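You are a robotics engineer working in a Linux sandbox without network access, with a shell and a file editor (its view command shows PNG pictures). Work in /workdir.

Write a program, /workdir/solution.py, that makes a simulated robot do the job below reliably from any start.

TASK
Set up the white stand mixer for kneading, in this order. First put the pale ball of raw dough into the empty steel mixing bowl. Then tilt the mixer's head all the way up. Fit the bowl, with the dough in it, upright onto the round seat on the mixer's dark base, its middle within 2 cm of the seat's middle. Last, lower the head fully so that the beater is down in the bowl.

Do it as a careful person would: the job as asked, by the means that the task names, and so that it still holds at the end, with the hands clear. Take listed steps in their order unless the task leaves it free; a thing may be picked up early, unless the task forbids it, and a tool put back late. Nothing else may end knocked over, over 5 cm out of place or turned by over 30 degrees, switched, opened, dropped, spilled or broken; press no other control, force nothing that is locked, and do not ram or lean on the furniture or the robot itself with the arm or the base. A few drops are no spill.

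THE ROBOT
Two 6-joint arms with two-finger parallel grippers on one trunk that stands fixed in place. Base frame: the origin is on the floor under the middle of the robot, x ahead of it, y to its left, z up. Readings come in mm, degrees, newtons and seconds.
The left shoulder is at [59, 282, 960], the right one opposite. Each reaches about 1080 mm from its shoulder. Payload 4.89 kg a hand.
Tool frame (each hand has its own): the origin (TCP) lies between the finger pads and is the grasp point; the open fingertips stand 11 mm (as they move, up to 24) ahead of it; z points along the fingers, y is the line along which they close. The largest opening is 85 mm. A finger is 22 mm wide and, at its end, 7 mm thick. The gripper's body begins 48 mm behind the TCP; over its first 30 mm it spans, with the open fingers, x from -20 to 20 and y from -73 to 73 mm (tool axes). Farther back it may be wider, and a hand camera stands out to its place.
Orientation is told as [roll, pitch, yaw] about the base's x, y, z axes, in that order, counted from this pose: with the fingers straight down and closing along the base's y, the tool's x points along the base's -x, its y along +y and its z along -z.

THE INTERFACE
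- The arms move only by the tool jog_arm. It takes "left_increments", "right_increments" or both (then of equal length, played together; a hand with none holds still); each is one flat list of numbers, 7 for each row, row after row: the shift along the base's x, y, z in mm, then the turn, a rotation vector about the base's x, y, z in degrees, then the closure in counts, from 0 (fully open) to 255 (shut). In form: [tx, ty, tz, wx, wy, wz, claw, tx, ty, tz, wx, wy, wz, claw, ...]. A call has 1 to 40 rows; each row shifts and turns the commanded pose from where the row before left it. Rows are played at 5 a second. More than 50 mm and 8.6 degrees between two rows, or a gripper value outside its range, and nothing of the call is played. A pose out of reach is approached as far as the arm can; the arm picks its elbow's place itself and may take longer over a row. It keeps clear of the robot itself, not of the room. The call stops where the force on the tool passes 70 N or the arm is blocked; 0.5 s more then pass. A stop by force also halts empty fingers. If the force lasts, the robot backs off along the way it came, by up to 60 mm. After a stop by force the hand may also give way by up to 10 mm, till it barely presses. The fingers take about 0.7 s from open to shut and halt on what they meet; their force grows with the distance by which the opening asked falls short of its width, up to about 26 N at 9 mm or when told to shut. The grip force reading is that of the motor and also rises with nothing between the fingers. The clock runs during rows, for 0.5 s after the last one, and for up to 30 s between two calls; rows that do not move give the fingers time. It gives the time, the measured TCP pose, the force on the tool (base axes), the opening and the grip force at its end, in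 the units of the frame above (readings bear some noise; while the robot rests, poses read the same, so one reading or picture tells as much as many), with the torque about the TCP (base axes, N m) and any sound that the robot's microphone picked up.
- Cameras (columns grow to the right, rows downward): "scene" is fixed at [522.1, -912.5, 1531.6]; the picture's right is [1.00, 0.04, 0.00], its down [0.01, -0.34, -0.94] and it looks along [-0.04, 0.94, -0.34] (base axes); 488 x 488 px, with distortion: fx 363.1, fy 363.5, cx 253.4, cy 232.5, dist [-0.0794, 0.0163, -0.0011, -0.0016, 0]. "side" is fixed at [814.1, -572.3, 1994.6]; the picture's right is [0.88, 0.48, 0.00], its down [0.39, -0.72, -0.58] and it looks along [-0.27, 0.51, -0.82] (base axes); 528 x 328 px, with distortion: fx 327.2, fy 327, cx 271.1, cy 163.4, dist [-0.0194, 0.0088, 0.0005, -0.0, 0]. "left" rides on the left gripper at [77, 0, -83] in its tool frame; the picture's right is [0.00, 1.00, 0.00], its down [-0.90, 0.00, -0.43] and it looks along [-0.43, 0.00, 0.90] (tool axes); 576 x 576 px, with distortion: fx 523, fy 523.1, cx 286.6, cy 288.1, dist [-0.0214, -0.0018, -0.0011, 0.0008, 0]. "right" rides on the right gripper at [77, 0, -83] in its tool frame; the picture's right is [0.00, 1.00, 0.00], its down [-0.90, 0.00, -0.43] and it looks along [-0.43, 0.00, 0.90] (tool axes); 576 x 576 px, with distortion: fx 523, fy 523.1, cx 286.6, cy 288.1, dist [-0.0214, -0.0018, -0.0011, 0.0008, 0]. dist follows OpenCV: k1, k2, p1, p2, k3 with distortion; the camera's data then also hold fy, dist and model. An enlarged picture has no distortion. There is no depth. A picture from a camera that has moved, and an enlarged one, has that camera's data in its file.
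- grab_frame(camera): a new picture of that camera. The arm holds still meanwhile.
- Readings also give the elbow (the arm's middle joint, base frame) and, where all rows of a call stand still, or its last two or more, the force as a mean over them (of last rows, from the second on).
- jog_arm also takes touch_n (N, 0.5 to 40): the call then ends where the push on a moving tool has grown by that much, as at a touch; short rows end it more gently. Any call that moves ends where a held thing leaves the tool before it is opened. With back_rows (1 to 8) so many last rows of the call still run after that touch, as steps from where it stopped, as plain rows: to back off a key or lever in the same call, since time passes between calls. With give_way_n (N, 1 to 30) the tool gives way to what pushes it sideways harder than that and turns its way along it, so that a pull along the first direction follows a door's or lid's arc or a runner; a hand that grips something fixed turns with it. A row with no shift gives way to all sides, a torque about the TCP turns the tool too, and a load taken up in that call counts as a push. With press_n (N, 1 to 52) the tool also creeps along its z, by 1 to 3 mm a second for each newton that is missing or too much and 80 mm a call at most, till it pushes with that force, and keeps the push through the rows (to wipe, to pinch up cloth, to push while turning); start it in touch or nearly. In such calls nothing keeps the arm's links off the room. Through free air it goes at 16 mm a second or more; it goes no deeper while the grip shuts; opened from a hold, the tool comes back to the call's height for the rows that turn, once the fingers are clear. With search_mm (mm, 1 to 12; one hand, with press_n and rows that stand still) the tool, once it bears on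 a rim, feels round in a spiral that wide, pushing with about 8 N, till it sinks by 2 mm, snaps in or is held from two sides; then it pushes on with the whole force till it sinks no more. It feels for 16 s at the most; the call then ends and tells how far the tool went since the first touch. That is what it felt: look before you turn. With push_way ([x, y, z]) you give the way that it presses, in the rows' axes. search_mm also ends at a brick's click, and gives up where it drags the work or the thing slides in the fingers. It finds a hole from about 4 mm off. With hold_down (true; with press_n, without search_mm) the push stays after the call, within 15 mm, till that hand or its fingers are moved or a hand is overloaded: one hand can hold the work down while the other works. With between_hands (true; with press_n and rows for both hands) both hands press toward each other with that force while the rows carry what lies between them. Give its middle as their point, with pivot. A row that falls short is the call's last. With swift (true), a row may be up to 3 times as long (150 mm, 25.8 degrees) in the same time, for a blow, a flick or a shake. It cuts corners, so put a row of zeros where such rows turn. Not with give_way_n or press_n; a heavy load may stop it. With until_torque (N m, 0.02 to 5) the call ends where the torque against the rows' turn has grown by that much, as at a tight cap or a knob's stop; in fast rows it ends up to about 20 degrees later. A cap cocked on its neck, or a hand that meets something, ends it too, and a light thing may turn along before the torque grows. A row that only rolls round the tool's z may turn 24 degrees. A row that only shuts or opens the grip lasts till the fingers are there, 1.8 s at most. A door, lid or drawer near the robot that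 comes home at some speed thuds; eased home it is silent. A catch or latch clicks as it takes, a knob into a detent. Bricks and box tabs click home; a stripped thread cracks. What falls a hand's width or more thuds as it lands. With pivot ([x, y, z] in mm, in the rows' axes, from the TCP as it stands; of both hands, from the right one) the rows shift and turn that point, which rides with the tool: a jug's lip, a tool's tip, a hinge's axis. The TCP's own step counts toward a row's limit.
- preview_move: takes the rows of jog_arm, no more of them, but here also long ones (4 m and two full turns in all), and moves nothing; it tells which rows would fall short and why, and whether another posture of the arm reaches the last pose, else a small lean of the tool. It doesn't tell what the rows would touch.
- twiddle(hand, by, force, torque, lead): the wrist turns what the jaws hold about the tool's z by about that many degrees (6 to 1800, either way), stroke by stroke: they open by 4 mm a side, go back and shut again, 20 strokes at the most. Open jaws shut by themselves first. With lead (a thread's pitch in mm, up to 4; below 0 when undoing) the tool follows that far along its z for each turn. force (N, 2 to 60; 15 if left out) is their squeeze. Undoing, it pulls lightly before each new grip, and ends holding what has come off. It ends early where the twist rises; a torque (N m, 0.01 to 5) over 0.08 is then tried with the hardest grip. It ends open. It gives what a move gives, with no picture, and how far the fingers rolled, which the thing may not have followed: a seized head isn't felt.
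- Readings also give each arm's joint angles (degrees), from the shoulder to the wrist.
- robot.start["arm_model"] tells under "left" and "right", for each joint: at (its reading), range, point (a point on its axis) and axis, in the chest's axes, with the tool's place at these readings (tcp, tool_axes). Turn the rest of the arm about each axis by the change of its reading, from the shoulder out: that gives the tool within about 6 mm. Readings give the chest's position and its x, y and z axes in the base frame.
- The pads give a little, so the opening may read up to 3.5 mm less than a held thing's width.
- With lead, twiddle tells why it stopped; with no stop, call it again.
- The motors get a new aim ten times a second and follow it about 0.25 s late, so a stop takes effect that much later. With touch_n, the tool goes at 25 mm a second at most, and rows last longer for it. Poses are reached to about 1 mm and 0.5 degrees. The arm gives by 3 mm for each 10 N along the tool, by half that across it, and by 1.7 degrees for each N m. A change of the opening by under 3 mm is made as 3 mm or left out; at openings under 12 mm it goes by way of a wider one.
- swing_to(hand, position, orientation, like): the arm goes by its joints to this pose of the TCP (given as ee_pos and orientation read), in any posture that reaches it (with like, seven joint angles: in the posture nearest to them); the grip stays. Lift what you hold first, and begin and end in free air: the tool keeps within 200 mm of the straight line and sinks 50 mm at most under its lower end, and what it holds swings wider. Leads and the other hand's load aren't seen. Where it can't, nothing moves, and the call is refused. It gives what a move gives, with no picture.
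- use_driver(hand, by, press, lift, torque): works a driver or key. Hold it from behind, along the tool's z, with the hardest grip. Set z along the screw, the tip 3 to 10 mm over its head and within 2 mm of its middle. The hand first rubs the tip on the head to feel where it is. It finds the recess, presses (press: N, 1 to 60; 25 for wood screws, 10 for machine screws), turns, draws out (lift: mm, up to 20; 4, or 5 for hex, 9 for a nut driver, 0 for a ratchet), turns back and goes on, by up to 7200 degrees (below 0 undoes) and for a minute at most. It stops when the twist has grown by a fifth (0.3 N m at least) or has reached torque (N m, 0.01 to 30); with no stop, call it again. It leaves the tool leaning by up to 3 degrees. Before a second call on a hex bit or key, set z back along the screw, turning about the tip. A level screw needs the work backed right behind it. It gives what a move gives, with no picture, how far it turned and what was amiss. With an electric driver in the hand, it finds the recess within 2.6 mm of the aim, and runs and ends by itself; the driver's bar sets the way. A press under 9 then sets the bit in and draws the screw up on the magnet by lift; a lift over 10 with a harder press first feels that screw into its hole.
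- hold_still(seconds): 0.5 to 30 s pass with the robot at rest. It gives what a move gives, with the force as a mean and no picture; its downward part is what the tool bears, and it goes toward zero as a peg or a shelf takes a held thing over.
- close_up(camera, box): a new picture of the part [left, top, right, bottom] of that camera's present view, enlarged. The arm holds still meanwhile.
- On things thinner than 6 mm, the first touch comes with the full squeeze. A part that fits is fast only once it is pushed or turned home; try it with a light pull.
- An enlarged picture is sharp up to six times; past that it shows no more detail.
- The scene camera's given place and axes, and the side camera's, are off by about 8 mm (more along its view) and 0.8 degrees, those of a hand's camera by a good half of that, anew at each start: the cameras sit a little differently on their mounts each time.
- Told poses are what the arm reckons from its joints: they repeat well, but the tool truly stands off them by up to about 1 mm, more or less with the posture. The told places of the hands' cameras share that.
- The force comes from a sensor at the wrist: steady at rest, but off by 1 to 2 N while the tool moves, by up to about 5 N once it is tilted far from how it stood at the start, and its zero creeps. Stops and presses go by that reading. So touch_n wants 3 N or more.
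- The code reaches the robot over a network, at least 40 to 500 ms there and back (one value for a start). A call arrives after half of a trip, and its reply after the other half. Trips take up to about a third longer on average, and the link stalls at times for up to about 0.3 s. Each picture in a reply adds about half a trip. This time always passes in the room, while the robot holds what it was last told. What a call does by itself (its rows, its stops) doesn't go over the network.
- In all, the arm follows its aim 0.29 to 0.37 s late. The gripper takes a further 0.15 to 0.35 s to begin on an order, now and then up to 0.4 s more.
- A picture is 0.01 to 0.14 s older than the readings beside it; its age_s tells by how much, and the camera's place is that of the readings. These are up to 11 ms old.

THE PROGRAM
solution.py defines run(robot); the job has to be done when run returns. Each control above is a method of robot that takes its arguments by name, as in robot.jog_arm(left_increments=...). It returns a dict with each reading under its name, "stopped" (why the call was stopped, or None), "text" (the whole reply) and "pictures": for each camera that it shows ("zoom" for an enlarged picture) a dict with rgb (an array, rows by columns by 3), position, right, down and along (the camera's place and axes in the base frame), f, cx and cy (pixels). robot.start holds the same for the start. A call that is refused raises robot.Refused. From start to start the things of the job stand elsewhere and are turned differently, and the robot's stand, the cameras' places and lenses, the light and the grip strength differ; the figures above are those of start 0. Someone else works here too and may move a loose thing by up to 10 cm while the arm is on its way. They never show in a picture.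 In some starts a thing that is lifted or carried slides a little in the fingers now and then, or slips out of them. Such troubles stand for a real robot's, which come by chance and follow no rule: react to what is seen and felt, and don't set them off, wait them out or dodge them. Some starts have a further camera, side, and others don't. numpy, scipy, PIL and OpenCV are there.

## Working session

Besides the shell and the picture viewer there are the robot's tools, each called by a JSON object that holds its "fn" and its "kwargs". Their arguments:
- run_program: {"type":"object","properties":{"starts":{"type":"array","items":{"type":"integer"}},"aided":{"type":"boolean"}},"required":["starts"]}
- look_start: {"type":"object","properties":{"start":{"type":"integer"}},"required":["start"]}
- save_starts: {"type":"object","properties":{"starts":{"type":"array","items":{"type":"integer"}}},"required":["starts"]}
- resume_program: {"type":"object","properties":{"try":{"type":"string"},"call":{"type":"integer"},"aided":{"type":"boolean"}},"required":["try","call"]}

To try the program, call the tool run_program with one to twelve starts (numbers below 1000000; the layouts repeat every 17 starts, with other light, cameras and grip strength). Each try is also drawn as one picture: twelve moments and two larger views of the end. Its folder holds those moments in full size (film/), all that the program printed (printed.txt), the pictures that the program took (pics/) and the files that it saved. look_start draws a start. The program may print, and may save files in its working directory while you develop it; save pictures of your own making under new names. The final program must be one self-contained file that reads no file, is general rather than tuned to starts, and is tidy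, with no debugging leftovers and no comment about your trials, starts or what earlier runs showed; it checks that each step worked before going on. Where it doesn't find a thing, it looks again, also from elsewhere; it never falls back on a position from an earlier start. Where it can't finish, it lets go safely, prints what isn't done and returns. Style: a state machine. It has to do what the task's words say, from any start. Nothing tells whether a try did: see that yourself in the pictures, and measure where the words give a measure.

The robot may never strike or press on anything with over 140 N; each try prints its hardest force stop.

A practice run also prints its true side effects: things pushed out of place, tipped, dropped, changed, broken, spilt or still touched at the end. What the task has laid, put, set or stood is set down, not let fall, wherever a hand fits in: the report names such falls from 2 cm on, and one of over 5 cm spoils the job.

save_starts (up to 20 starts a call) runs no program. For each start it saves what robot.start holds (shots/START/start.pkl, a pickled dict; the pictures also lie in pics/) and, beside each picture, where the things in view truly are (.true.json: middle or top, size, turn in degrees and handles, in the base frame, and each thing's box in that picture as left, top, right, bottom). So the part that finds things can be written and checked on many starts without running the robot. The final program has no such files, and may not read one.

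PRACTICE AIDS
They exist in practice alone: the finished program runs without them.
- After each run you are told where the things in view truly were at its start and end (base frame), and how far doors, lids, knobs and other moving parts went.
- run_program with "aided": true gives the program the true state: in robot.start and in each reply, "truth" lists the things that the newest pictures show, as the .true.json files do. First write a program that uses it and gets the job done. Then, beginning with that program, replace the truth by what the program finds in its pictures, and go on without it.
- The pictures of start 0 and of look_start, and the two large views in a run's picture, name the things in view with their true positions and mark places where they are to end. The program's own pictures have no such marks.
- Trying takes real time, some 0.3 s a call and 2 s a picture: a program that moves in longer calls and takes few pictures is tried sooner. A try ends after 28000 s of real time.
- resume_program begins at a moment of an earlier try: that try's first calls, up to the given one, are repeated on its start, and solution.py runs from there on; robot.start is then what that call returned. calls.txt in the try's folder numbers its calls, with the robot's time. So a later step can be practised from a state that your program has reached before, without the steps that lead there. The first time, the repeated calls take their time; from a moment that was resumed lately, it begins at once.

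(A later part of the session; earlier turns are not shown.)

```bash
cd /workdir && cat src/e1_fit.py src/e2_find.py
```

```text
# ---------------------------------------------------------------- fitting shapes to pictures

DARK, STEEL, LIGHT = -1, 0, 1
EDGE_NOISE = 3.0


class Solid:
    """A convex piece of a thing, as the cameras see it."""

    def __init__(self, rides_on, tone, *points):
        self.rides_on, self.tone, self.points = rides_on, tone, np.vstack(points)
        self.faces = np.unique(ConvexHull(self.points).equations.round(5), axis=0)

    def frame(self, room):
        return (room.bowl.foot, np.eye(3)) if self.rides_on == "bowl" else room.mixer.frame(self.rides_on == "head")


def disc(centre, radius, first=X, second=Y, count=20):
    angles = np.linspace(0, 2 * np.pi, count, endpoint=False)[:, None]
    return centre + radius * (np.cos(angles) * first + np.sin(angles) * second)


def slab(back, front, half, cut, heights):
    """Corners of an upright block whose upright edges are cut off."""
    return np.vstack([corners((back, front), (cut - half, half - cut), heights),
                      corners((back + cut, front - cut), (-half, half), heights)])


def mirrored(points):
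    return np.vstack([points, np.array(points) * [1, -1, 1]])


MIXER_SOLIDS = (
    Solid("body", DARK, slab(-172, 172, 124, 25.5, (5.5, 23.5)), slab(-162, 162, 114, 25.5, (35.5,))),  # base
    Solid("body", LIGHT, disc([70, 0, 36], 55.3), disc([70, 0, 38], 55.3)),  # seat
    Solid("body", DARK, slab(-156.5, -39, 54.5, 9, (36,)), slab(-150.5, -39, 53, 9, (223,))),  # column
    Solid("head", LIGHT, mirrored([(-133, 60, 231), (-169, 53, 270), (-164, 55, 347), (-151, 64.5, 337),
                                   (74.5, 63.5, 337), (91, 56.5, 347.5), (140, 46, 305), (126.5, 64, 302.5),
                                   (135.5, 53, 230.5), (112.5, 62, 233.5)])),  # shell
    Solid("head", DARK, *(disc([70, 0, height], 44, count=12) for height in (206.5, 229))),  # beater's collar
    Solid("head", DARK, *(disc([-86, side, 287], 33.5, X, Z, 12) for side in (60, 65))),  # dial
    Solid("head", DARK, mirrored(disc(GRIP_BAR + 30 * Y, 5, X, Z, 8))),  # grip bar and its two legs
    *(Solid("head", DARK, *(disc(GRIP_BAR + [back, side, 0], 5, Y, Z, 8) for back in (-34, 0))) for side in (-34, 34)),
)
BOWL_SOLID = Solid("bowl", STEEL, *(disc(height * Z, radius, count=16) for radius, height in BOWL_WALL[[1, 3, 4, 6]]))


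def solids_in(room):
    return (MIXER_SOLIDS if room.mixer else ()) + ((BOWL_SOLID,) if room.bowl else ())


def first_hit(view, room, pixels):
    """For each pixel, the number of the nearest solid (-1 for none) and its depth."""
    rays = view.rays(pixels)
    numbers, depths = np.full(len(rays), -1), np.full(len(rays), np.inf)
    for number, solid in enumerate(solids_in(room)):
        origin, axes = solid.frame(room)
        rates = rays @ (axes @ solid.faces[:, :3].T) + 1e-12
        reach = -(solid.faces[:, :3] @ ((view.place - origin) @ axes) + solid.faces[:, 3]) / rates
        enter, leave = np.where(rates < 0, reach, 0).max(1), np.where(rates > 0, reach, np.inf).min(1)
        hit = (enter < leave) & (enter < depths)
        numbers[hit], depths[hit] = number, enter[hit]
    return numbers, depths


def in_sight(view, room, points, slack=8.0):
    """Which points are in the picture, with no solid and no part of the robot before them."""
    pixels = view.pixels(points)
    depths = (points - view.place) @ view.axes[2]
    return (view.read(view.free, pixels[None])[0] > 0.99) & (first_hit(view, room, pixels)[1] > depths - slack)


def mixer_outline(view, room):
    """Visible points on the outlines of the mixer's solids, with normals in the picture, tones and carriers."""
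    points, normals, numbers = [], [], []
    for number, solid in enumerate(MIXER_SOLIDS):
        origin, axes = solid.frame(room)
        placed = origin + solid.points @ axes.T
        if ((placed - view.place) @ view.axes[2]).min() < 30:
            continue
        pixels = view.pixels(placed)
        ring = cv2.convexHull(pixels.astype(np.float32), returnPoints=False)[:, 0]
        ring = np.append(ring, ring[0])
        sides = np.diff(pixels[ring], axis=0)
        marks = np.concatenate([[0], np.cumsum(np.linalg.norm(sides, axis=1))])
        at = np.arange(2, marks[-1], 7 if marks[-1] > 250 else 4)
        points.append(np.column_stack([np.interp(at, marks, column) for column in placed[ring].T]))
        normals.append(unit(sides[np.searchsorted(marks, at) - 1])[:, ::-1] * [1, -1])
        numbers.append(np.full(len(at), number))
    if not points:
        return np.zeros((0, 3)), np.zeros((0, 2)), np.zeros(0), np.zeros(0, str)
    points, normals, numbers = np.vstack(points), np.vstack(normals), np.concatenate(numbers)
    tones = np.array([solid.tone for solid in solids_in(room)] + [9])
    pixels = view.pixels(points)
    inside, outside = (first_hit(view, room, pixels + shift * normals)[0] for shift in (-2.5, 2.5))
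    keep = (inside == numbers) & (tones[outside] != tones[numbers]) & (view.read(view.free, pixels[None])[0] > 0.99)
    carriers = np.array([solid.rides_on for solid in MIXER_SOLIDS])
    return points[keep], normals[keep], tones[numbers[keep]], carriers[numbers[keep]]


def rim_outline(view, room):
    """The same for the bowl's rim."""
    angles = np.arange(0, 360, 3.0)
    points, ahead = (room.bowl.ring(RIM_RADIUS, RIM_HEIGHT, angles + more) for more in (0, 1))
    keep = in_sight(view, replace(room, bowl=None), points)
    normals = unit(view.pixels(ahead[keep]) - view.pixels(points[keep]))[:, ::-1] * [1, -1]
    return points[keep], normals, np.full(keep.sum(), STEEL), np.full(keep.sum(), "bowl")


def edges_near(view, pixels, normals, tones, reach):
    """Offset along each normal to the best edge that suits the tone inside, and how far to trust it (0 to 1)."""
    steps = np.arange(-reach - 2, reach + 3.0)
    lines = pixels[:, None] + steps[:, None] * normals[:, None]
    along = (normals[:, ::-1] * [1, -1])[:, None]
    profile = sum(view.read(view.light, lines + shift * along) for shift in (-2, 0, 2)) / 3
    free = view.read(view.free, lines) > 0.99
    slope = (profile[:, 2:] - profile[:, :-2]) / 2 * (free[:, 2:] & free[:, :-2])
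    strength = np.where(tones[:, None] == STEEL, ndimage.gaussian_filter1d(np.abs(slope), 1.0, axis=1),
                        np.maximum(-tones[:, None] * slope, 0))
    before, here, after = strength[:, :-2], strength[:, 1:-1], strength[:, 2:]
    trust = np.where((here >= before) & (here >= after), here ** 2 / (here ** 2 + 0.02 ** 2), 0)
    best = np.arange(len(pixels)), (trust * np.sqrt(here) * np.exp(-(steps[2:-2] / reach) ** 2)).argmax(1)
    fine = (after - before)[best] / np.maximum(2 * (2 * here - before - after)[best], 1e-6)
    return steps[2:-2][best[1]] + np.clip(fine, -0.5, 0.5), trust[best]


def edge_equations(view, room, outline, reach):
    """How each outline point moves with the unknowns of a fit, its offset from its edge, and its trust.

    The unknowns: the mixer's x, y, facing and tilt, the bowl's x and y, then the two cameras' mounts.
    """
    points, normals, tones, carriers = outline
    if not len(points):
        return np.zeros((0, 18)), np.zeros(0), np.zeros(0)
    seen = (points - view.place) @ view.axes.T
    nearness = np.clip(450 / np.median(seen[:, 2]), 1, 3)
    offsets, trust = edges_near(view, view.pixels(points), normals, tones, round(reach * nearness))
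    across = normals * view.focal / seen[:, 2:]
    in_camera = np.column_stack([across, -(across * seen[:, :2]).sum(1) / seen[:, 2]])
    pull = in_camera @ view.axes
    rows = np.zeros((len(points), 18))
    if room.mixer:
        mixer = room.mixer
        rows[:, :2] = pull[:, :2]
        rows[:, 2] = np.radians(np.cross(points - mixer.frame()[0], pull)[:, 2])
        rows[:, 3] = np.radians(np.cross(points - mixer.place(HINGE), pull) @ -mixer.sideways) * (carriers == "head")
    rows[:, 4:6] = pull[:, :2] * (carriers == "bowl")[:, None]
    rows[carriers == "bowl", :4] = 0
    first = 6 + 6 * HANDS.index(view.hand)
    rows[:, first:first + 6] = -np.hstack([in_camera, np.radians(np.cross(seen, in_camera))])
    return rows / nearness, offsets / nearness, trust


def fit(views, room, reaches, finds=(mixer_outline,), cameras=None):
    """Move the room's mixer or bowl until their outlines lie on edges; with cameras, refine their mounts too."""
    for reach in reaches:
        weights, pulls = np.diag(np.concatenate([[1e-3, 1e-3, 1e-2, 1e-2, 1e-3, 1e-3], np.zeros(12)])), np.zeros(18)
        for view, find in itertools.product(views, finds):
            rows, offsets, trust = edge_equations(view, room, find(view, room), reach)
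            weighted = rows.T * trust / (1 + (3 * offsets / reach) ** 2) / EDGE_NOISE ** 2
            weights, pulls = weights + weighted @ rows, pulls + weighted @ offsets
        if cameras:
            step = cameras.refine(weights, pulls)
        else:
            step = np.linalg.solve(weights[:6, :6], pulls[:6])
        if room.mixer:
            x, y, facing, tilt = np.array(astuple(room.mixer)) + step[:4]
            room = replace(room, mixer=Mixer(x, y, wrap(facing), float(np.clip(tilt, -2, HEAD_UP + 2))))
        if room.bowl:
            room = replace(room, bowl=replace(room.bowl, x=room.bowl.x + step[4], y=room.bowl.y + step[5]))
    return room


def support(views, room, find, reach=5):
    """How many points of an outline lie on an edge in the views, and how many there are."""
    found = total = 0.0
    for view in views:
        _, offsets, trust = edge_equations(view, room, find(view, room), reach)
        found, total = found + trust @ np.exp(-(2 * offsets / reach) ** 2), total + len(trust)
    return found, total


class Cameras:
    """How the hands' cameras truly sit on their mounts, learnt from the fits."""

    def __init__(self):
        self.mounts = np.zeros((2, 6))
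        self.known = self.mounts.ravel().copy()
        self.sureness = self.learnt = np.diag(np.tile([2.5, 2.5, 5.0, 0.27, 0.27, 0.27], 2) ** -2.0)

    def refine(self, weights, pulls):
        """One step of a fit with the mounts among its unknowns. Returns the step for the things."""
        weights[6:, 6:] += self.sureness
        pulls[6:] += self.sureness @ (self.known - self.mounts.ravel())
        step = np.linalg.solve(weights, pulls)
        self.mounts += step[6:].reshape(2, 6)
        self.learnt = np.linalg.inv(np.linalg.inv(weights)[6:, 6:])
        return step[:6]

    def accept(self):
        self.known, self.sureness = self.mounts.ravel().copy(), self.learnt


# ---------------------------------------------------------------- finding things

MAP_X, MAP_Y, MAP_STEP = (400, 1250), (-800, 800), 2.5
KETTLE_RINGS = ((89.0, TOP + 12), (60.0, TOP + 215))
KETTLE_RADIUS, KETTLE_TOP = 140.0, TOP + 245
LOAF_RADIUS, LOAF_TOP = 85.0, TOP + 105
CRUST_REDNESS, DOUGH_TINT = 0.095, 0.05
NEAR = 150.0


def top_map(z, step=MAP_STEP):
    x, y = np.meshgrid(np.arange(*MAP_X, step), np.arange(*MAP_Y, step), indexing="ij")
    return np.stack([x, y, np.full(x.shape, z)], -1)


def map_slopes(view, grid, blur=0.0):
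    """The picture's slopes of brightness along x and y on a level map, and where that map is in the picture."""
    pixels = view.pixels(grid)
    flat = ndimage.gaussian_filter(view.read(view.light, pixels), blur)
    seen = ndimage.minimum_filter(view.read(view.free, pixels), 3 + 4 * int(blur)) > 0.99
    return *(slope * seen for slope in np.gradient(flat)), seen


def matched(image, pattern):
    return cv2.filter2D(image.astype(np.float32), -1, pattern.astype(np.float32), borderType=cv2.BORDER_CONSTANT)


def peaks(scores, size, count):
    found = np.argwhere(scores == ndimage.maximum_filter(scores, size))
    return [tuple(index) for index in found[np.argsort(-scores[tuple(found.T)])[:count]]]


def find_edge(views):
    """The x of the counter's front edge, the strongest long step up in brightness; None if there is none."""
    grid = top_map(TOP)[:160]
    steps = 0
    for view in views:
        slope, _, seen = map_slopes(view, grid, 1.0)
        step = np.ma.median(np.ma.array(slope, mask=~seen), axis=1).filled(0) * (seen.sum(1) > 40)
        steps = steps + ndimage.gaussian_filter1d(np.maximum(step, 0) ** 1.5, 3.0)
    return grid[steps.argmax(), 0, 0] if np.max(steps) > 0.004 else None


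def base_guesses(views, edge, count=5):
    """Places and turns at which the outline of the mixer's dark base suits the views best."""
    grid = top_map(TOP + 22, 5.0)
    along_x = along_y = 0
    for view in views:
        slope_x, slope_y, _ = map_slopes(view, grid, 1.2)
        size = np.hypot(slope_x, slope_y) + 0.04
        along_x, along_y = along_x + slope_x / size, along_y + slope_y / size
    around = np.stack(np.meshgrid(*[np.arange(-235, 236, 5.0)] * 2, [0], indexing="ij"), -1)[:, :, 0]
    turns, scores = range(0, 180, 6), []
    for facing in turns:
        outside = box_distance(around @ turn(Z, facing), (-147, -99, -999), (147, 99, 999)) - 25
        outward_x, outward_y = np.gradient(np.tanh(outside / 10))
        scores.append(matched(along_x, outward_x) + matched(along_y, outward_y))
    scores = np.array(scores) * (np.abs(grid[..., 0] - edge - COUNTER_DEPTH / 2) < COUNTER_DEPTH / 2 - 90)
    return [(*grid[i, j, :2], turns[k]) for k, i, j in peaks(scores, (5, 13, 13), count)]


def merit(views, room, find, reach=5):
    found, total = support(views, room, find, reach)
    return found - 0.35 * total


def loose_support(views, room, find):
    """The support if each view may shift the thing a little, as its camera is not quite where it is told."""
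    return np.sum([support([view], fit([view], room, (7, 5), [find]), find, 7) for view in views], axis=0)


def best_tilt(views, room):
    rooms = [replace(room, mixer=replace(room.mixer, tilt=tilt)) for tilt in np.arange(0, HEAD_UP + 1, 2.5)]
    return max(rooms, key=lambda option: merit(views, option, mixer_outline, 9))


def find_mixer(views, room):
    """The mixer, sought over the whole counter and where it was last seen; None if nothing suits."""
    guesses = [Mixer(x, y, facing + back, tilt) for x, y, facing in base_guesses(views, room.edge)
               for back in (0, 180) for tilt in (0, HEAD_UP)]
    rooms = [fit(views, Room(room.edge, guess), (18, 12, 8)) for guess in guesses + [room.mixer] if guess]
    rooms.sort(key=lambda option: -merit(views, option, mixer_outline, 8))
    rooms = [fit(views, best_tilt(views, option), (10, 7, 6)) for option in rooms[:2]]
    best = max(rooms, key=lambda option: merit(views, option, mixer_outline, 8))
    found, total = loose_support(views, best, mixer_outline)
    return best.mixer if found > max(60, 0.42 * total) else None


def ring_scores(views, radius, z):
    """For each place of the level map, how well a ring round it lies on edges in the views."""
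    grid = top_map(z)
    straight = diagonal = seen_by = 0
    for view in views:
        slope_x, slope_y, seen = map_slopes(view, grid)
        size = slope_x ** 2 + slope_y ** 2 + 0.025 ** 2
        straight, diagonal = straight + (slope_x ** 2 - slope_y ** 2) / size, diagonal + 2 * slope_x * slope_y / size
        seen_by = seen_by + seen
    half = int(radius / MAP_STEP) + 5
    x, y = np.mgrid[-half:half + 1, -half:half + 1] * MAP_STEP
    ring = np.exp(-((np.hypot(x, y) - radius) / 4.5) ** 2)
    twice = 2 * np.arctan2(y, x)
    votes = matched(straight, ring * np.cos(twice)) + matched(diagonal, ring * np.sin(twice))
    return votes / (matched(seen_by, ring) + 0.7 * ring.sum())


def over_base(mixer, points):
    local = mixer.local(points)
    return (np.abs(local[..., 0]) < 172) & (np.abs(local[..., 1]) < 124)


def find_bowl(views, room, near=True):
    """The upright bowl by its rim, near where it was or anywhere on the counter or the mixer's base; or None."""
    grid, guesses = top_map(TOP), []
    sought = np.linalg.norm((grid - room.bowl.foot)[..., :2], axis=-1) < NEAR if near else grid[..., 0] > room.edge
    on_base = over_base(room.mixer, grid)
    for z, there, count in ((TOP, sought & ~on_base, 4), (TOP + SEAT[2], sought & on_base, 2)):
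        scores = ring_scores(views, RIM_RADIUS, z + RIM_HEIGHT) * there
        guesses += [Bowl(*grid[index][:2], z, room.bowl.ear if room.bowl else 0.0)
                    for index in peaks(scores, 9, count) if there[index]]
    if not guesses:
        return None
    rooms = [fit(views, replace(room, bowl=guess), (9, 6, 5), finds=[rim_outline]) for guess in guesses]
    best = max(rooms, key=lambda option: merit(views, option, rim_outline, 8))
    found, total = loose_support(views, best, rim_outline)
    return best.bowl if found > max(30, 0.5 * total) else None


def ear_scores(views, room, angles):
    """For each bearing, how much speaks for a thin bar where the bowl's ear would be; 0 where that is hidden.

    Beyond the counter's edge a bar counts little: the drawers have such handles too.
    """
    line = BOWL_EAR[:-1] + np.diff(BOWL_EAR, axis=0) * np.array([0.3, 0.55, 0.8])[:, None, None]
    scores = np.zeros(len(angles))
    points, ahead = (np.vstack([replace(room.bowl, ear=angle).ear_points(profile.reshape(-1, 2)) for angle in angles])
                     for profile in (line, line + unit(np.diff(BOWL_EAR, axis=0))))
    for view in views:
        across = np.cross(ahead - points, unit(points - view.place))
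        broadside = np.linalg.norm(across, axis=1)
        sides = []
        for side in (-1, 1):
            cut = points[:, None] + side * np.arange(2.0, 9.5)[:, None] * unit(across)[:, None]
            profile = view.read(view.light, view.pixels(cut))
            sides.append(np.abs(profile[:, 2:] - profile[:, :-2]).max(1))
        contrast = np.minimum(*sides)
        seen = in_sight(view, room, points, 0) & (np.hypot(*(points - room.bowl.foot)[:, :2].T) > RIM_RADIUS + 6)
        weight = seen * broadside * np.where(view.at_height(view.pixels(points), TOP)[:, 0] < room.edge + 8, 0.3, 1)
        scores += (weight * (contrast / (contrast + 0.06) - 0.35)).reshape(len(angles), -1).sum(1)
    return scores


def find_ear(views, room):
    """The bearing of the bowl's ear, and whether the views leave no doubt of it."""
    angles = np.arange(-180, 180, 3.0)
    scores = ear_scores(views, room, angles)
    best = scores.argmax()
    rival = scores[np.abs(wrap(angles - angles[best])) > 20].max()
    return angles[best], scores[best] > max(0.8, rival + 0.8)


def find_posts(views, room):
    """Other things that stand on the counter, as upright cylinders (x, y, radius, top)."""
    grid = top_map(TOP)
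    apart = box_distance(room.mixer.local(grid), *BODY_BOXES[0]) > 70
    apart &= (np.linalg.norm(grid - room.bowl.foot, axis=-1) > 150) & (grid[..., 0] > room.edge + 60)
    base, lid = (ndimage.maximum_filter(ring_scores(views, *ring), 3) for ring in KETTLE_RINGS)
    scores = np.minimum(base, lid) * apart
    posts = [(*grid[index][:2], KETTLE_RADIUS, KETTLE_TOP) for index in peaks(scores, 9, 1) if scores[index] > 0.06]
    loaves = [patch for view in views for patch in yellow_patches(view, room, 60)
              if patch.redness > CRUST_REDNESS and patch.place[0] > room.edge + 60]
    if loaves:
        posts.append((*max(loaves, key=lambda patch: patch.steepness).place[:2], LOAF_RADIUS, LOAF_TOP))
    return tuple(posts)


def tints(view, room):
    """Brightness, yellowness and redness of each pixel against the counter's."""
    red, green, blue = cv2.split(cv2.GaussianBlur(view.colour, (0, 0), 1.5))
    tint = np.dstack([view.light, (red + green) / 2 - blue, red - green])
    grid = top_map(TOP, 12.0)
    points = grid[np.abs(grid[..., 0] - room.edge - COUNTER_DEPTH / 2) < COUNTER_DEPTH / 2 - 20]
    points = points[in_sight(view, room, points)]
    return tint - np.median(view.read(tint, view.pixels(points)[None])[0], axis=0) if len(points) > 20 else 0 * tint


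@dataclass(frozen=True)
class Patch:
    place: np.ndarray
    width: float
    length: float
    lengthwise: float
    redness: float
    contrast: float
    whole: bool
    steepness: float


def yellow_areas(view, room, tint):
    """Connected areas that are faintly yellow, strongly yellow, or yellow and in part overexposed."""
    pixels = np.stack(np.meshgrid(*(np.arange(n) for n in view.light.shape[::-1])), -1)
    over_counter = view.at_height(pixels, TOP)[..., 0] > room.edge + 4
    overexposed = view.colour[..., :2].min(2) > math.log(245)
    faint, strong = tint[..., 1] > 0.065, tint[..., 1] > 0.12
    bridged = cv2.morphologyEx(faint.astype(np.uint8), cv2.MORPH_CLOSE, np.ones((31, 31), np.uint8)) > 0
    for mask in (faint, strong, faint | overexposed, faint | overexposed & bridged):
        filled = ndimage.binary_fill_holes(ndimage.binary_closing(mask & over_counter, iterations=2))
        labels, _ = ndimage.label(ndimage.binary_opening(filled & (view.free > 0), iterations=5))
        for number in np.flatnonzero(np.bincount(labels.ravel())[1:] > 500) + 1:
            yield labels == number


def yellow_patches(view, room, height):
    """Bright things with a yellowish border outside the bowl, their outlines taken so high above their floor."""
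    tint = tints(view, room)
    for area in yellow_areas(view, room, tint):
        if np.median(tint[area, 2]) < CRUST_REDNESS:
            area &= tint[..., 0] > np.percentile(tint[area, 0], 80) - 0.45
        outline = max(cv2.findContours(area.astype(np.uint8), cv2.RETR_EXTERNAL, cv2.CHAIN_APPROX_NONE)[0],
                      key=cv2.contourArea)[:, 0].astype(float)
        middle = outline.mean(0)
        (solid,), (depth,) = first_hit(view, room, middle[None])
        if solid == len(MIXER_SOLIDS) or cv2.contourArea(outline.astype(np.float32)) < 400:
            continue
        floor = TOP if solid < 0 else (view.place + depth * view.rays(middle))[2]
        hull = cv2.convexHull(view.at_height(outline, floor + height)[:, :2].astype(np.float32))
        centre, sides, angle = cv2.minAreaRect(hull)
        border = outline + np.arange(-5, 6)[:, None, None] * max(1, len(outline) / 400) * unit(outline - middle)
        inner, outer = view.read(view.colour, border[[1, -2]])
        yellowness = np.median(view.read(tint, border[:7])[..., 1].max(0))
        if yellowness > 0.04 and min(sides) > 55 and centre[0] < room.edge + COUNTER_DEPTH - 30:
            yield Patch(np.array([*centre, floor + height]), min(sides), max(sides), angle + 90 * (sides[1] > sides[0]),
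                        redness=np.median(tint[area, 2]), contrast=np.percentile(np.abs(inner - outer).max(1), 35),
                        whole=in_sight(view, room, view.at_height(border[-1], floor + 2 * height), 20).all(),
                        steepness=-unit(view.rays(middle))[2])


def find_dough(views, room):
    """The dough outside the bowl: pale, yellowish and, unlike spilt flour, sharply outlined. None if not seen."""
    patches = [patch for view in views for patch in yellow_patches(view, room, 19)
               if patch.whole and patch.redness < CRUST_REDNESS and patch.contrast > 0.15
               and patch.width > 70 and patch.length < 200]
    return max(patches, default=None,
               key=lambda patch: patch.steepness + min(patch.contrast, 0.3) + min(patch.width, 108) / 60)


def bowl_yellowness(views, room):
    """How yellow the inside of the bowl looks; the steel takes on the colour of the dough in it."""
    points = np.vstack([room.bowl.ring(radius, RIM_HEIGHT, np.arange(0, 360, 12)) for radius in (25, 50, 75)])
    values = []
    for view in views:
        seen = points[in_sight(view, replace(room, bowl=None), points)]
        if len(seen) > 15:
            values += list(view.read(tints(view, room), view.pixels(seen)[None])[0, :, 1])
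    return np.median(values) if values else 0.0
```

```bash
cd /workdir && cat src/f_body.py src/b_plan.py; cat dev/patch.py dev/build.sh
```

```text
# ---------------------------------------------------------------- moving

FAST, STEADY, GENTLE, SLOW = (38.0, 7.0), (22.0, 4.5), (12.0, 2.5), (5.0, 1.5)


def counts(gap):
    """The closure that gives an opening."""
    return float(np.clip(255 - 3 * gap, 0, 255))


def paced(poses, pace):
    """One pose for each row along a way, easing at its ends and corners."""
    places = np.array([p for p, _ in poses])
    turns = Rotation.from_matrix([a for _, a in poses])
    steps = np.diff(places, axis=0)
    legs = 1e-3 + np.maximum(np.linalg.norm(steps, axis=1) / pace[0],
                             np.degrees((turns[1:] * turns[:-1].inv()).magnitude()) / pace[1])
    marks = np.concatenate([[0], np.cumsum(legs)])
    bends = np.linalg.norm(np.diff(steps / legs[:, None], axis=0), axis=1) > 12
    easy = marks[np.concatenate([[True], bends, [True]])]
    at = [0.0]
    while at[-1] < marks[-1]:
        at.append(min(marks[-1], at[-1] + min(1.0, 7 / pace[0] + 0.5 * np.abs(easy - at[-1]).min())))
    return list(zip(np.column_stack([np.interp(at, marks, column) for column in places.T]),
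                    Slerp(marks, turns)(at).as_matrix()))


class Body:
    """The robot's hands: their readings, what they were last told, and moves along poses."""

    def __init__(self, robot):
        self.robot = robot
        self.readings = dict(robot.start)
        self.arms = {hand: Arm(robot.start, hand) for hand in HANDS}
        self.aim = {hand: self.pose(hand) for hand in HANDS}
        self.closure = {hand: counts(self.gap(hand)) for hand in HANDS}
        self.trail = {hand: [] for hand in HANDS}

    def pose(self, hand):
        turned = Rotation.from_euler("xyz", self.readings[hand + "_orientation"], degrees=True)
        return np.array(self.readings[hand + "_ee_pos"], float), turned.as_matrix() @ TOOL_DOWN

    def gap(self, hand):
        return self.readings[hand + "_finger_gap"]

    def force(self, hand):
        return np.array(self.readings[hand + "_ft_force"], float)

    def holds(self, hand):
        return self.gap(hand) > 2 and self.readings[hand + "_grip_force"] > 2.5

    def balls(self, hand):
        q = np.delete(self.readings[hand + "_joint angles"], 2)[None]
        centres, radii = self.arms[hand].balls(q, gripper(self.gap(hand)))
        return centres[0], radii

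    def clearance(self, hand, room):
        centres, radii = self.balls(hand)
        return (room.distance(centres) - radii).min()

    def picture(self, camera):
        return self.robot.grab_frame(camera=camera)["pictures"][camera]

    def rows(self, hand, poses):
        return {hand + "_increments": [float(value) for (p, a), (q, b) in zip([self.aim[hand], *poses], poses)
                                       for value in (*(q - p), *turn_between(a, b), self.closure[hand])]}

    def can_follow(self, hand, poses):
        """Ask the robot whether a hand would get along poses."""
        poses = paced([self.aim[hand], *poses], FAST)
        picks = np.unique(np.linspace(1, len(poses) - 1, 40).round().astype(int))
        reply = self.robot.preview_move(**self.rows(hand, [poses[index] for index in picks]))
        note("PREVIEW", reply["text"]) if "fall short" in reply["text"] else None
        return "fall short" not in reply["text"]

    def play(self, hand, poses, **options):
        """Play one row to each pose. Returns why the robot stopped early, or None."""
        for begin in range(0, len(poses), 40):
            batch = poses[begin:begin + 40]
            self.readings.update(self.robot.jog_arm(**self.rows(hand, batch), **options))
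            stop = self.readings["stopped"]
            if stop:
                note("STOP", stop[:60] if "as much as" in stop else stop, self.pose(hand)[0], batch[-1][0], self.force(hand), self.gap(hand))
                reached = np.argmin([np.linalg.norm(place - self.pose(hand)[0]) for place, _ in batch])
                batch = [*batch[:reached], self.pose(hand)]
            self.aim[hand] = batch[-1]
            self.trail[hand] += batch
            if stop:
                return stop
        return None

    def miss(self, hand):
        """How far a hand is from its aim, a degree counted as 1.5 mm."""
        (place, axes), (goal, goal_axes) = self.pose(hand), self.aim[hand]
        return max(np.linalg.norm(goal - place), 1.5 * np.linalg.norm(turn_between(axes, goal_axes)))

    def move(self, hand, poses, pace=STEADY, **options):
        """Go along poses, and make up once for a small miss at their end."""
        for way in (poses, poses[-1:]):
            stop = self.play(hand, paced([self.aim[hand], *way], pace)[1:], **options)
            allowed = 3 + 0.4 * np.linalg.norm(self.force(hand))
            if not stop and self.miss(hand) > allowed:
                stop = self.play(hand, [self.aim[hand]] * 3)
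            if stop:
                raise Trouble(f"the {hand} hand stopped on its way: {stop}")
            miss = self.miss(hand)
            if miss <= allowed:
                return
            note("MISS", miss, self.pose(hand)[0], self.aim[hand][0], self.force(hand), self.readings[hand + "_joint angles"], self.readings["text"][-300:] if miss > 12 else "")
            self.aim[hand] = self.pose(hand)
            if miss > 40:
                break
        if miss > 12:
            raise Trouble(f"the {hand} hand fell short of its aim")

    def feel(self, hand, goal, force):
        """Move slowly and straight until the push has grown by a force. Returns whether that ended the move."""
        start, line = self.aim[hand][0], unit(goal[0] - self.aim[hand][0])
        touched = self.play(hand, paced([self.aim[hand], goal], SLOW)[1:], touch_n=force)
        if touched:
            self.aim[hand] = start + line * ((self.pose(hand)[0] - start) @ line), goal[1]
        return bool(touched)

    def ease_off(self, hand, empty):
        """Stop pushing on what the hand holds."""
        for _ in range(5):
            if np.linalg.norm(self.force(hand) - empty) < 5:
                return
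            self.play(hand, densify([self.aim[hand], self.pose(hand)], 4, 1.5)[1:] + [self.pose(hand)])

    def set_gap(self, hand, gap):
        if abs(self.closure[hand] - counts(gap)) > 1:
            self.closure[hand] = counts(gap)
            self.play(hand, [self.aim[hand]])

    def resting_force(self, hand):
        self.play(hand, [self.aim[hand]] * 4)
        return self.force(hand)

    def room_for(self, hand, room):
        """The room with the other arm in it."""
        centres, radii = self.balls(other(hand))
        return replace(room, balls=(centres[1::2], radii[1::2] + 30))

    def travel(self, hand, room, goal, load=None):
        """Go through free air to a pose. Returns False, without moving, if there is no way."""
        tool = gripper(self.gap(hand))
        for attempt in range(3):
            way = free_way(self.arms[hand], self.room_for(hand, room), self.aim[hand], goal,
                           tool if load is None else np.vstack([tool, load]), attempt)
            if way is None:
                break
            if self.can_follow(hand, way[1:]):
                self.move(hand, way[1:], FAST if load is None else STEADY)
                return True
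        return False


def other(hand):
    return HANDS[1 - HANDS.index(hand)]


# ---------------------------------------------------------------- arms and clearance

# The right upper arm's middle line while that hand is parked, and how far the robot keeps the left arm from it.
PARKED_UPPER_ARM, ARMS_APART = np.array([[165.0, -335.0, 960.0], [215.0, -395.0, 1380.0]]), 110.0


class Arm:
    """Kinematics of one arm, elbow up, for many poses at once, and its outline as balls."""

    def __init__(self, start, hand):
        model = start["arm_model"][hand]
        point, axis = np.array(model["point"]), np.array(model["axis"])
        across = unit(axis[1])
        self.mirror = np.array([1.0, 1.0 if hand == "left" else -1.0, 1.0])
        self.base = (np.array(start["chest position"]) + point[0]) * self.mirror
        self.offsets = (point[[1, 3, 5]] - point[0]) @ across * self.mirror[1]
        self.upper = np.linalg.norm(np.cross(point[3] - point[1], across))
        self.fore = np.linalg.norm(np.cross(point[4] - point[3], across))
        self.wrist = abs((point[6] - point[5]) @ axis[5])
        self.tool = abs((np.array(model["tcp"]) - point[5]) @ axis[6])
        self.limits = np.delete(np.array(model["range"]), 2, axis=0)
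        self.limits[2, 0] = 14.0
        self.limits[4] = 12.0, 168.0
        self.neighbour = PARKED_UPPER_ARM * self.mirror

    def joints(self, places, axes):
        """Joint angles for tool poses; NaN where a pose is out of reach."""
        x, z = axes[:, :, 0] * self.mirror, axes[:, :, 2] * self.mirror
        centre = places * self.mirror - self.tool * z - self.base
        with np.errstate(invalid="ignore", divide="ignore"):
            pan = (np.arctan2(centre[:, 1], centre[:, 0])
                   - np.arcsin(self.offsets[2] / np.hypot(centre[:, 0], centre[:, 1])))
            out = np.column_stack([np.cos(pan), np.sin(pan), 0 * pan])
            across = np.cross(Z, out)
            link = unit(np.cross(z, across))
            end = centre - self.wrist * link
            far, high = (end * out).sum(1), end[:, 2]
            elbow = np.arccos((far ** 2 + high ** 2 - self.upper ** 2 - self.fore ** 2)
                              / (2 * self.upper * self.fore))
            lift = np.arctan2(far, high) - np.arctan2(self.fore * np.sin(elbow),
                                                      self.upper + self.fore * np.cos(elbow))
            pitch = lift + elbow + np.arctan2(link[:, 2], (link * out).sum(1))
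            swing = np.pi / 2 + np.arcsin((z * across).sum(1))
        roll = np.arctan2((np.cross(link, x) * z).sum(1), -(link * x).sum(1))
        return np.degrees(np.column_stack([-pan, lift, elbow, pitch, swing, roll]))

    def slack(self, q):
        """How far each posture stays inside the joints' ranges."""
        gap = np.minimum(q - self.limits[:, 0], self.limits[:, 1] - q).min(1)
        return np.nan_to_num(gap, nan=-90.0)

    def chain(self, q):
        """Corner points of the arm from the shoulder out, and the tool's place and axes."""
        pan, lift, elbow, pitch, swing, roll = np.radians(np.nan_to_num(q)).T[:, :, None]
        out = np.cos(pan) * X - np.sin(pan) * Y
        across = np.cross(Z, out)

        def raised(angle):
            return np.sin(angle) * out + np.cos(angle) * Z

        bend = self.base + self.upper * raised(lift)
        end = bend + self.fore * raised(lift + elbow)
        link = raised(lift + elbow - pitch + np.pi / 2)
        z = np.sin(swing) * np.cross(across, link) - np.cos(swing) * across
        x = -np.cos(roll) * link + np.sin(roll) * np.cross(z, link)
        first, second, third = (d * across for d in self.offsets)
        centre = end + third + self.wrist * link
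        points = [self.base + first, bend + first, bend + second, end + second,
                   end + second + 20 * across, end + third, end + third - 20 * link,
                   centre, centre - 20 * z, centre + 135 * z]
        x, z = x * self.mirror, z * self.mirror
        return (np.stack(points, 1) * self.mirror, (centre * self.mirror) + self.tool * z,
                np.stack([x, np.cross(z, x), z], 2))

    def balls(self, q, tool):
        """Centres and radii of balls that cover the arm and a tool outline (x, y, z, radius)."""
        points, places, axes = self.chain(q)
        centres, radii = [], []
        for a, b, count, radius in ((0, 1, 8, 62), (1, 2, 3, 66), (2, 3, 10, 48), (4, 5, 5, 48),
                                    (6, 7, 4, 48), (8, 9, 6, 45)):
            share = np.linspace(0, 1, count)[:, None]
            centres.append(points[:, a, None] * (1 - share) + points[:, b, None] * share)
            radii += [radius] * count
        centres.append(places[:, None] + np.einsum("nij,kj->nki", axes, tool[:, :3]))
        return np.concatenate(centres, 1), np.concatenate([radii, tool[:, 3]])


def gripper(gap, fingers=True):
    """Outline of the gripper with its camera, as balls (x, y, z, radius) in tool axes."""
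    balls = [(0, 0, -85, 39), (84, 0, -98, 25), (55, 0, -112, 20), (-48, 0, -100, 22)]
    for side in (-1, 1):
        balls += [(0, side * (36 + gap / 6), -62, 23), (0, side * (16 + gap * 0.42), -34, 16)]
        if fingers:
            balls += [(0, side * (gap / 2 + 2), z, 10) for z in (-12, 8)]
    return np.array(balls, float)


def box_distance(points, low, high):
    low, high = np.array(low, float), np.array(high, float)
    d = np.abs(points - (low + high) / 2) - (high - low) / 2
    return np.linalg.norm(np.maximum(d, 0), axis=-1) + np.minimum(d.max(-1), 0)


def line_distance(points, line):
    best = np.inf
    for a, b in zip(line, line[1:]):
        share = np.clip((points - a) @ (b - a) / ((b - a) @ (b - a)), 0, 1)
        best = np.minimum(best, np.linalg.norm(points - a - share[..., None] * (b - a), axis=-1))
    return best


BODY_BOXES = (((-175, -127, 0), (175, 127, 38)), ((-160, -60, 0), (-40, 60, 230)))
HEAD_BOXES = (((-172, -66, 224), (140, 66, 348)), ((-115, 60, 258), (-55, 90, 318)),
              ((32, -38, 205), (108, 38, 230)), ((63, -52, 72), (77, 52, 210)),
              ((135, -48, 281), (173, 48, 295)))


@dataclass(frozen=True)
class Room:
    """What an arm has to keep clear of."""
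    edge: float
    mixer: Mixer = None
    bowl: Bowl = None
    posts: tuple = ()
    balls: tuple = None

    def distance(self, points):
        d = box_distance(points, (self.edge - 40, -3000, 0), (3000, 3000, TOP))
        d = np.minimum(d, self.edge + COUNTER_DEPTH - 10 - points[..., 0])
        d = np.minimum(d, np.hypot(np.maximum(self.edge - points[..., 0], 0),
                                   np.maximum(SURVEYED - np.abs(points[..., 1]), 0)))
        for x, y, radius, top in self.posts:
            aside, above = np.hypot(points[..., 0] - x, points[..., 1] - y) - radius, points[..., 2] - top
            d = np.minimum(d, np.hypot(np.maximum(aside, 0), np.maximum(above, 0))
                           + np.minimum(np.maximum(aside, above), 0))
        if self.mixer:
            for head, boxes in ((False, BODY_BOXES), (True, HEAD_BOXES)):
                local = self.mixer.local(points, head)
                for box in boxes:
                    d = np.minimum(d, box_distance(local, *box))
        if self.bowl:
            local = points - self.bowl.foot
            section = np.stack([np.hypot(local[..., 0], local[..., 1]), local[..., 2]], -1)
            d = np.minimum(d, line_distance(section, BOWL_WALL) - 2)
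            d = np.minimum(d, line_distance(points, self.bowl.ear_points()) - 5)
        if self.balls:
            for centre, radius in zip(*self.balls):
                d = np.minimum(d, np.linalg.norm(points - centre, axis=-1) - radius)
        return d

    def clearance(self, arm, q, tool):
        """Least distance of the arm from the room in each posture; far below 0 if out of reach."""
        slack = arm.slack(q)
        gap = slack - 100.0
        ok = slack >= 0
        if ok.any():
            centres, radii = arm.balls(q[ok], tool)
            distance = np.minimum(self.distance(centres), line_distance(centres, arm.neighbour) - ARMS_APART)
            gap[ok] = (distance - radii).min(1)
        return gap

import pickle,traceback
np.set_printoptions(precision=1,suppress=True,linewidth=200)
_T={}; _N=[0]
def _true():
    t=_T; hd=t['stand mixer head']; f=bearing(np.array(hd['handles'][0])-hd['pivot']); c=np.array(hd['pivot'])+135*heading(f)
    b=t['mixer bowl']; p=np.array(b['centre']); e=bearing(np.array(b['handles'][0])-p); p=p-18.3*heading(e)
    return Mixer(c[0],c[1],f,hd['now']),Bowl(p[0],p[1],p[2]-75,e),np.array(t['ball of dough']['centre'])
def _f(x):
    if isinstance(x,(float,np.floating)): return round(float(x),1)
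    if isinstance(x,Bowl): return np.array(astuple(x))
    if isinstance(x,Room):
        if not _T: return f'{np.array(astuple(x.mixer))} {np.array(astuple(x.bowl))}'
        m,b,d=_true(); return f'err m{wrap(np.array(astuple(x.mixer))-astuple(m))} b{wrap(np.array(astuple(x.bowl))-astuple(b))}'
    if isinstance(x,Patch): return f'dough {x.place-(_true()[2] if _T else 0)} {x.width:.0f}x{x.length:.0f} c{x.contrast:.2f} r{x.redness:.2f} {x.whole}'
    if isinstance(x,np.ndarray) and x.shape==(2,6): return ''
    return x
def note(*a):
    try: print(*[_f(x) for x in a],file=open('log.txt','a'))
    except Exception as e: print('note failed',repr(e),file=open('log.txt','a'))
def _picture(s,camera):
    rep=s.robot.grab_frame(camera=camera); _N[0]+=1
    for t in (s.robot.start.get('truth',[]) if _N[0]==1 else [])+rep.get('truth',[]):
        k=t['name']+('_top' if 'top' in t else ''); o=_T.get(k); _T[k]=t
        if o and k in('ball of dough','mixer bowl','stand mixer','kettle') and np.linalg.norm(np.array(o['centre'])-t['centre'])>12: note('   moved',k,o['centre'],t['centre'],t.get('yaw'),t.get('tilt'),'shot',_N[0])
    p=dict(rep['pictures'][camera]); p.update(hand=camera,truth=dict(_T),fresh=[t['name'] for t in rep.get('truth',[])],readings={k:v for k,v in s.readings.items() if k not in('pictures','truth')},n=_N[0],by=[f.name for f in traceback.extract_stack()[-6:-2] if f.name!='<listcomp>'])
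    pickle.dump(p,open('v%02d.pkl'%_N[0],'wb')); return p
Body.picture=_picture
_run=run
def run(robot):
    try: _run(robot)
    except Exception: note('CRASH',traceback.format_exc()[-900:])
cd /workdir
if [ "$1" = final ]; then cat src/*.py | grep -v '^ *note(' > solution.py; else cat src/*.py dev/patch.py > solution.py; fi
python -m py_compile solution.py
```

```bash
cd /workdir && ls runs | tail -40 | tr '\n' ' '; echo; grep -h "follow bowl" runs/01[678]_*/log.txt | sed 's/err m\[[^]]*\]//' | awk '{print}' | head -130
```

```text
014_start74 014_start79 015_start1003 015_start2012 015_start3030 015_start4049 016_start5001 016_start5002 016_start5003 016_start5004 016_start5005 016_start5006 016_start5007 016_start5008 016_start5009 016_start5010 016_start5011 016_start5012 017_start6001 017_start6002 017_start6003 017_start60031 017_start60041 017_start60043 017_start6005 017_start6015 017_start6016 017_start6017 017_start70015 017_start80014 018_start111111 018_start222222 018_start333333 018_start444444 018_start555555 018_start60043 018_start666666 018_start777777 018_start888888 018_start999999 
follow bowl  b[  0.4  -0.2   0.  120. ] [-2.2  0.   0. ]
follow bowl  b[-0.2  1.8  0.   0. ] [-0.6  1.4  0. ]
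follow bowl  b[-6.2  4.4  0.  -0.5] [-5.7  6.3  0. ]
follow bowl  b[-154.9  162.9    0.     0. ] [207.3 522.5   0. ]
follow bowl  b[ 1.9 -2.6  0.   0. ] [ 1.7 -2.7  0. ]
follow bowl  b[-2.   0.3  0.  -1.5] [-0.1 -0.6  0. ]
follow bowl  b[  -1.6    0.4    0.  -151.5] [-0.3  0.5  0. ]
follow bowl  b[  -1.1   -2.7    0.  -151. ] [-1.7 -3.3  0. ]
follow bowl  b[-0.2  1.2  0.   0. ] [-0.8  2.6  0. ]
follow bowl  b[-0.1 -0.3  0.   0. ] [-0.5  0.5  0. ]
follow bowl  b[-2.  -1.2  0.   0. ] [0.5 1.2 0. ]
follow bowl  b[0.9 2.1 0.  0. ] [ 1.4 -1.2  0. ]
follow bowl  b[ 0.5 -0.3  0.   0. ] [-0.6 -1.3  0. ]
follow bowl  b[ 2.3  1.4  0.  -1.8] [0.3 1.9 0. ]
follow bowl  b[-3.6  0.8  0.   0. ] [-1. -1.  0.]
follow bowl  b[-2. -1.  0.  0.] [-1. -1.  0.]
follow bowl  b[-2.9  0.6  0.  -2.9] [-1.3  1.5  0. ]
follow bowl  b[1.  2.6 0.  0. ] [ 1.9 -0.1  0. ]
follow bowl  b[ 0.7 -2.3  0.   0. ] [ 1.8 -3.4  0. ]
follow bowl  b[-2.2 -9.3  0.   5.7] [-0.8 -7.7  0. ]
follow bowl  b[ 1.8 -3.8  0.   0. ] [ 0.7 -2.7  0. ]
follow bowl  b[-0.8  0.1  0.   0. ] [-1.7 -0.3  0. ]
follow bowl  b[ 0.4 -1.7  0.  -3.7] [-0.3 -0.4  0. ]
follow bowl  b[-0.3 -1.2  0.   0. ] [-0.2 -1.7  0. ]
follow bowl  b[0.3 0.7 0.  0. ] [-0.  -0.4  0. ]
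follow bowl  b[1.  0.2 0.  3.2] [-0.4 -0.3  0. ]
follow bowl  b[-1.2  7.4  0.   5.5] [-3.   6.7  0. ]
follow bowl  b[-1.2  0.2  0.   0. ] [-0.1 -1.5  0. ]
follow bowl  b[ 0.6 -0.8  0.   0. ] [-0.2  0.   0. ]
follow bowl  b[-0.4  3.3  0.   6.9] [-1.1  3.   0. ]
follow bowl  b[ 3.1 -2.4  0.   0. ] [ 1.2 -1.8  0. ]
follow bowl  b[-0.2  0.4  0.   0. ] [-1.   0.5  0. ]
follow bowl  b[-0.   3.7  0.  -0.7] [-1.4  4.7  0. ]
follow bowl  b[-1.   1.7  0.   0. ] [-1.9 -0.2  0. ]
follow bowl  b[-0.1 -0.9  0.   0. ] [-0.8 -1.7  0. ]
follow bowl  b[0.9 3.7 0.  0. ] [1. 4. 0.]
follow bowl  b[-2.6 -1.3  0.   0. ] [-0.  -1.4  0. ]
follow bowl  b[ 1.7 -0.4  0.   0. ] [2.4 0.4 0. ]
follow bowl  b[ 1.3  1.5  0.  -0.4] [1.8 3.1 0. ]
follow bowl  b[ 2.  -0.4  0.   0. ] [ 0.7 -0.8  0. ]
follow bowl  b[ 1.5 -0.1  0.   0. ] [1.1 0.2 0. ]
follow bowl  b[ 3.2 -0.4  0.  -1. ] [ 2.5 -1.   0. ]
follow bowl  b[2.6 0.2 0.  0. ] [0.  0.4 0. ]
follow bowl  b[0.3 0.7 0.  0. ] [0.7 1.  0. ]
follow bowl  b[-3.7  2.6  0.  -1. ] [-1.1  3.8  0. ]
follow bowl  b[1.9 0.1 0.  0. ] [2.2 1.1 0. ]
follow bowl  b[-1.3 -0.4  0.  -2. ] [-0.7 -1.7  0. ]
follow bowl  b[-1.8 -1.2  0.   0.9] [-0.1 -0.2  0. ]
follow bowl  b[-1.4 -3.9  0.  -0.3] [-1.5 -2.5  0. ]
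follow bowl  b[-0.3 -0.8  0.   0. ] [-0.7  0.7  0. ]
follow bowl  b[-2.2 -1.8  0.   4.6] [-0.2 -1.3  0. ]
follow bowl  b[-0.  -2.7  0.  -1.4] [ 1.3 -1.5  0. ]
follow bowl  b[ 0.   2.2  0.  -1.4] [0.2 3.2 0. ]
follow bowl  b[ 0.7 -0.7  0.   0. ] [-0.2 -0.3  0. ]
follow bowl  b[ 0.   0.4  0.  -0.5] [ 1.1 -0.9  0. ]
follow bowl  b[-0.9  0.4  0.  -0.5] [-1.4 -0.   0. ]
follow bowl  b[ 1.7 -1.4  0.   0.9] [ 1.5 -1.7  0. ]
follow bowl  b[ 0.9  0.9  0.  -1.5] [0.1 0.5 0. ]
follow bowl  b[1.3 1.3 0.  0. ] [0.8 2.3 0. ]
follow bowl  b[-2.9  1.3  0.   1.5] [-1.4 -1.8  0. ]
follow bowl  b[-1.7  0.2  0.  -1.5] [ 0.3 -0.   0. ]
follow bowl  b[-0.7 -4.1  0.  -2.3] [-1.5 -3.4  0. ]
follow bowl  b[-4.4  2.9  0.   0. ] [-4.4  3.5  0. ]
follow bowl  b[-2.4 -0.3  0.   3.6] [-0.7 -1.4  0. ]
follow bowl  b[ 1.5 -2.1  0.   0.6] [ 2.2 -1.2  0. ]
follow bowl  b[0.6 1.3 0.  0.4] [0.2 3.  0. ]
follow bowl  b[ 2.8 -1.3  0.   0. ] [ 3.4 -1.   0. ]
follow bowl  b[-0.8  0.8  0.   0. ] [1.2 1.8 0. ]
follow bowl  b[3.4 1.6 0.  1.6] [3.3 2.  0. ]
follow bowl  b[-0.7  1.6  0.   0. ] [1.3 2.2 0. ]
follow bowl  b[-2.2  1.3  0.   4.1] [-0.7 -0.2  0. ]
follow bowl  b[-1.   0.5  0.   1.1] [-0.1 -0.1  0. ]
follow bowl  b[1.3 2.6 0.  3.7] [0.2 1.7 0. ]
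follow bowl  b[  2.2  -2.2   0.  117. ] [ 0.2 -2.2  0. ]
follow bowl  b[-0.7 -1.   0.   0. ] [-0.8 -1.   0. ]
follow bowl  b[ 1.7 -2.5  0.  -2.1] [ 0.9 -1.5  0. ]
follow bowl  b[ 1.5 -0.7  0.   0. ] [ 0.2 -2.1  0. ]
follow bowl  b[-0.1  0.8  0.   0. ] [-0.3  0.7  0. ]
follow bowl  b[-1.9  6.4  0.   0.4] [-3.7  6.3  0. ]
follow bowl  b[-0.6 -1.1  0.   0. ] [-0.3  1.   0. ]
follow bowl  b[-0.7 -1.2  0.   4.1] [ 0.9 -1.3  0. ]
follow bowl  b[-3.4 -5.   0.   1.1] [-2.3 -4.2  0. ]
follow bowl  b[1.1 2.4 0.  3.7] [1.5 2.4 0. ]
follow bowl  b[-0.5  1.8  0.   0. ] [-1.1  1.4  0. ]
follow bowl  b[0.5 0.5 0.  0. ] [-0.2  0.8  0. ]
follow bowl  b[-2.3  8.6  0.  -0.3] [-4.1  8.6  0. ]
follow bowl  b[ -1.  -11.9   0.    0. ] [ -1.3 -12.3   0. ]
follow bowl  b[-2.7  0.1  0.  -1. ] [-0.4 -1.3  0. ]
follow bowl  b[-2.6 -3.3  0.  -1. ] [-0.9 -4.2  0. ]
follow bowl  b[ 0.3  2.4  0.  -2.3] [-0.3  3.   0. ]
follow bowl  b[ 2.8 -3.5  0.  -3. ] [ 0.4 -1.3  0. ]
follow bowl  b[ 0.8 -1.   0.   0. ] [ 0.7 -1.   0. ]
follow bowl  b[2.3 2.6 0.  0. ] [2.6 3.7 0. ]
follow bowl  b[1.7 0.4 0.  0. ] [-0.  -2.3  0. ]
follow bowl  b[1.4 0.5 0.  0. ] [ 0.5 -2.3  0. ]
follow bowl  b[-0.7  6.   0.   0. ] [-2.4  4.4  0. ]
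follow bowl  b[ 1.5 -1.   0.   0. ] [ 0.2 -1.   0. ]
follow bowl  b[0.3 0.  0.  3.6] [ 0.6 -1.   0. ]
follow bowl  b[-0.2  0.3  0.   0.6] [-1.3 -0.1  0. ]
follow bowl  b[ 1.7 -0.2  0.   2.7] [0.9 0.5 0. ]
follow bowl  b[-0.1 -2.5  0.   0. ] [ 0.8 -3.4  0. ]
follow bowl  b[ 0.6 -0.2  0.   0. ] [ 0.5 -0.3  0. ]
follow bowl  b[-0.1 -2.7  0.  -3.6] [ 0.4 -2.8  0. ]
follow bowl  b[-2.2  1.3  0.   0. ] [-0.3 -0.5  0. ]
follow bowl  b[-0.4  1.3  0.   0. ] [ 0.6 -0.   0. ]
follow bowl  b[-1.3  3.   0.   2.7] [-0.8  2.6  0. ]
follow bowl  b[ 1.5 -2.5  0.   0. ] [ 1. -2.  0.]
follow bowl  b[-0.7 -2.3  0.   0. ] [-0.9 -1.8  0. ]
follow bowl  b[ 1.2 -2.1  0.   0. ] [ 0.3 -0.6  0. ]
follow bowl  b[2.3 0.1 0.  0. ] [ 0.7 -0.   0. ]
follow bowl  b[-0.9 -1.6  0.   0. ] [-0.9 -1.4  0. ]
follow bowl  b[-2.8 -8.5  0.   2.6] [-0.3 -7.2  0. ]
```

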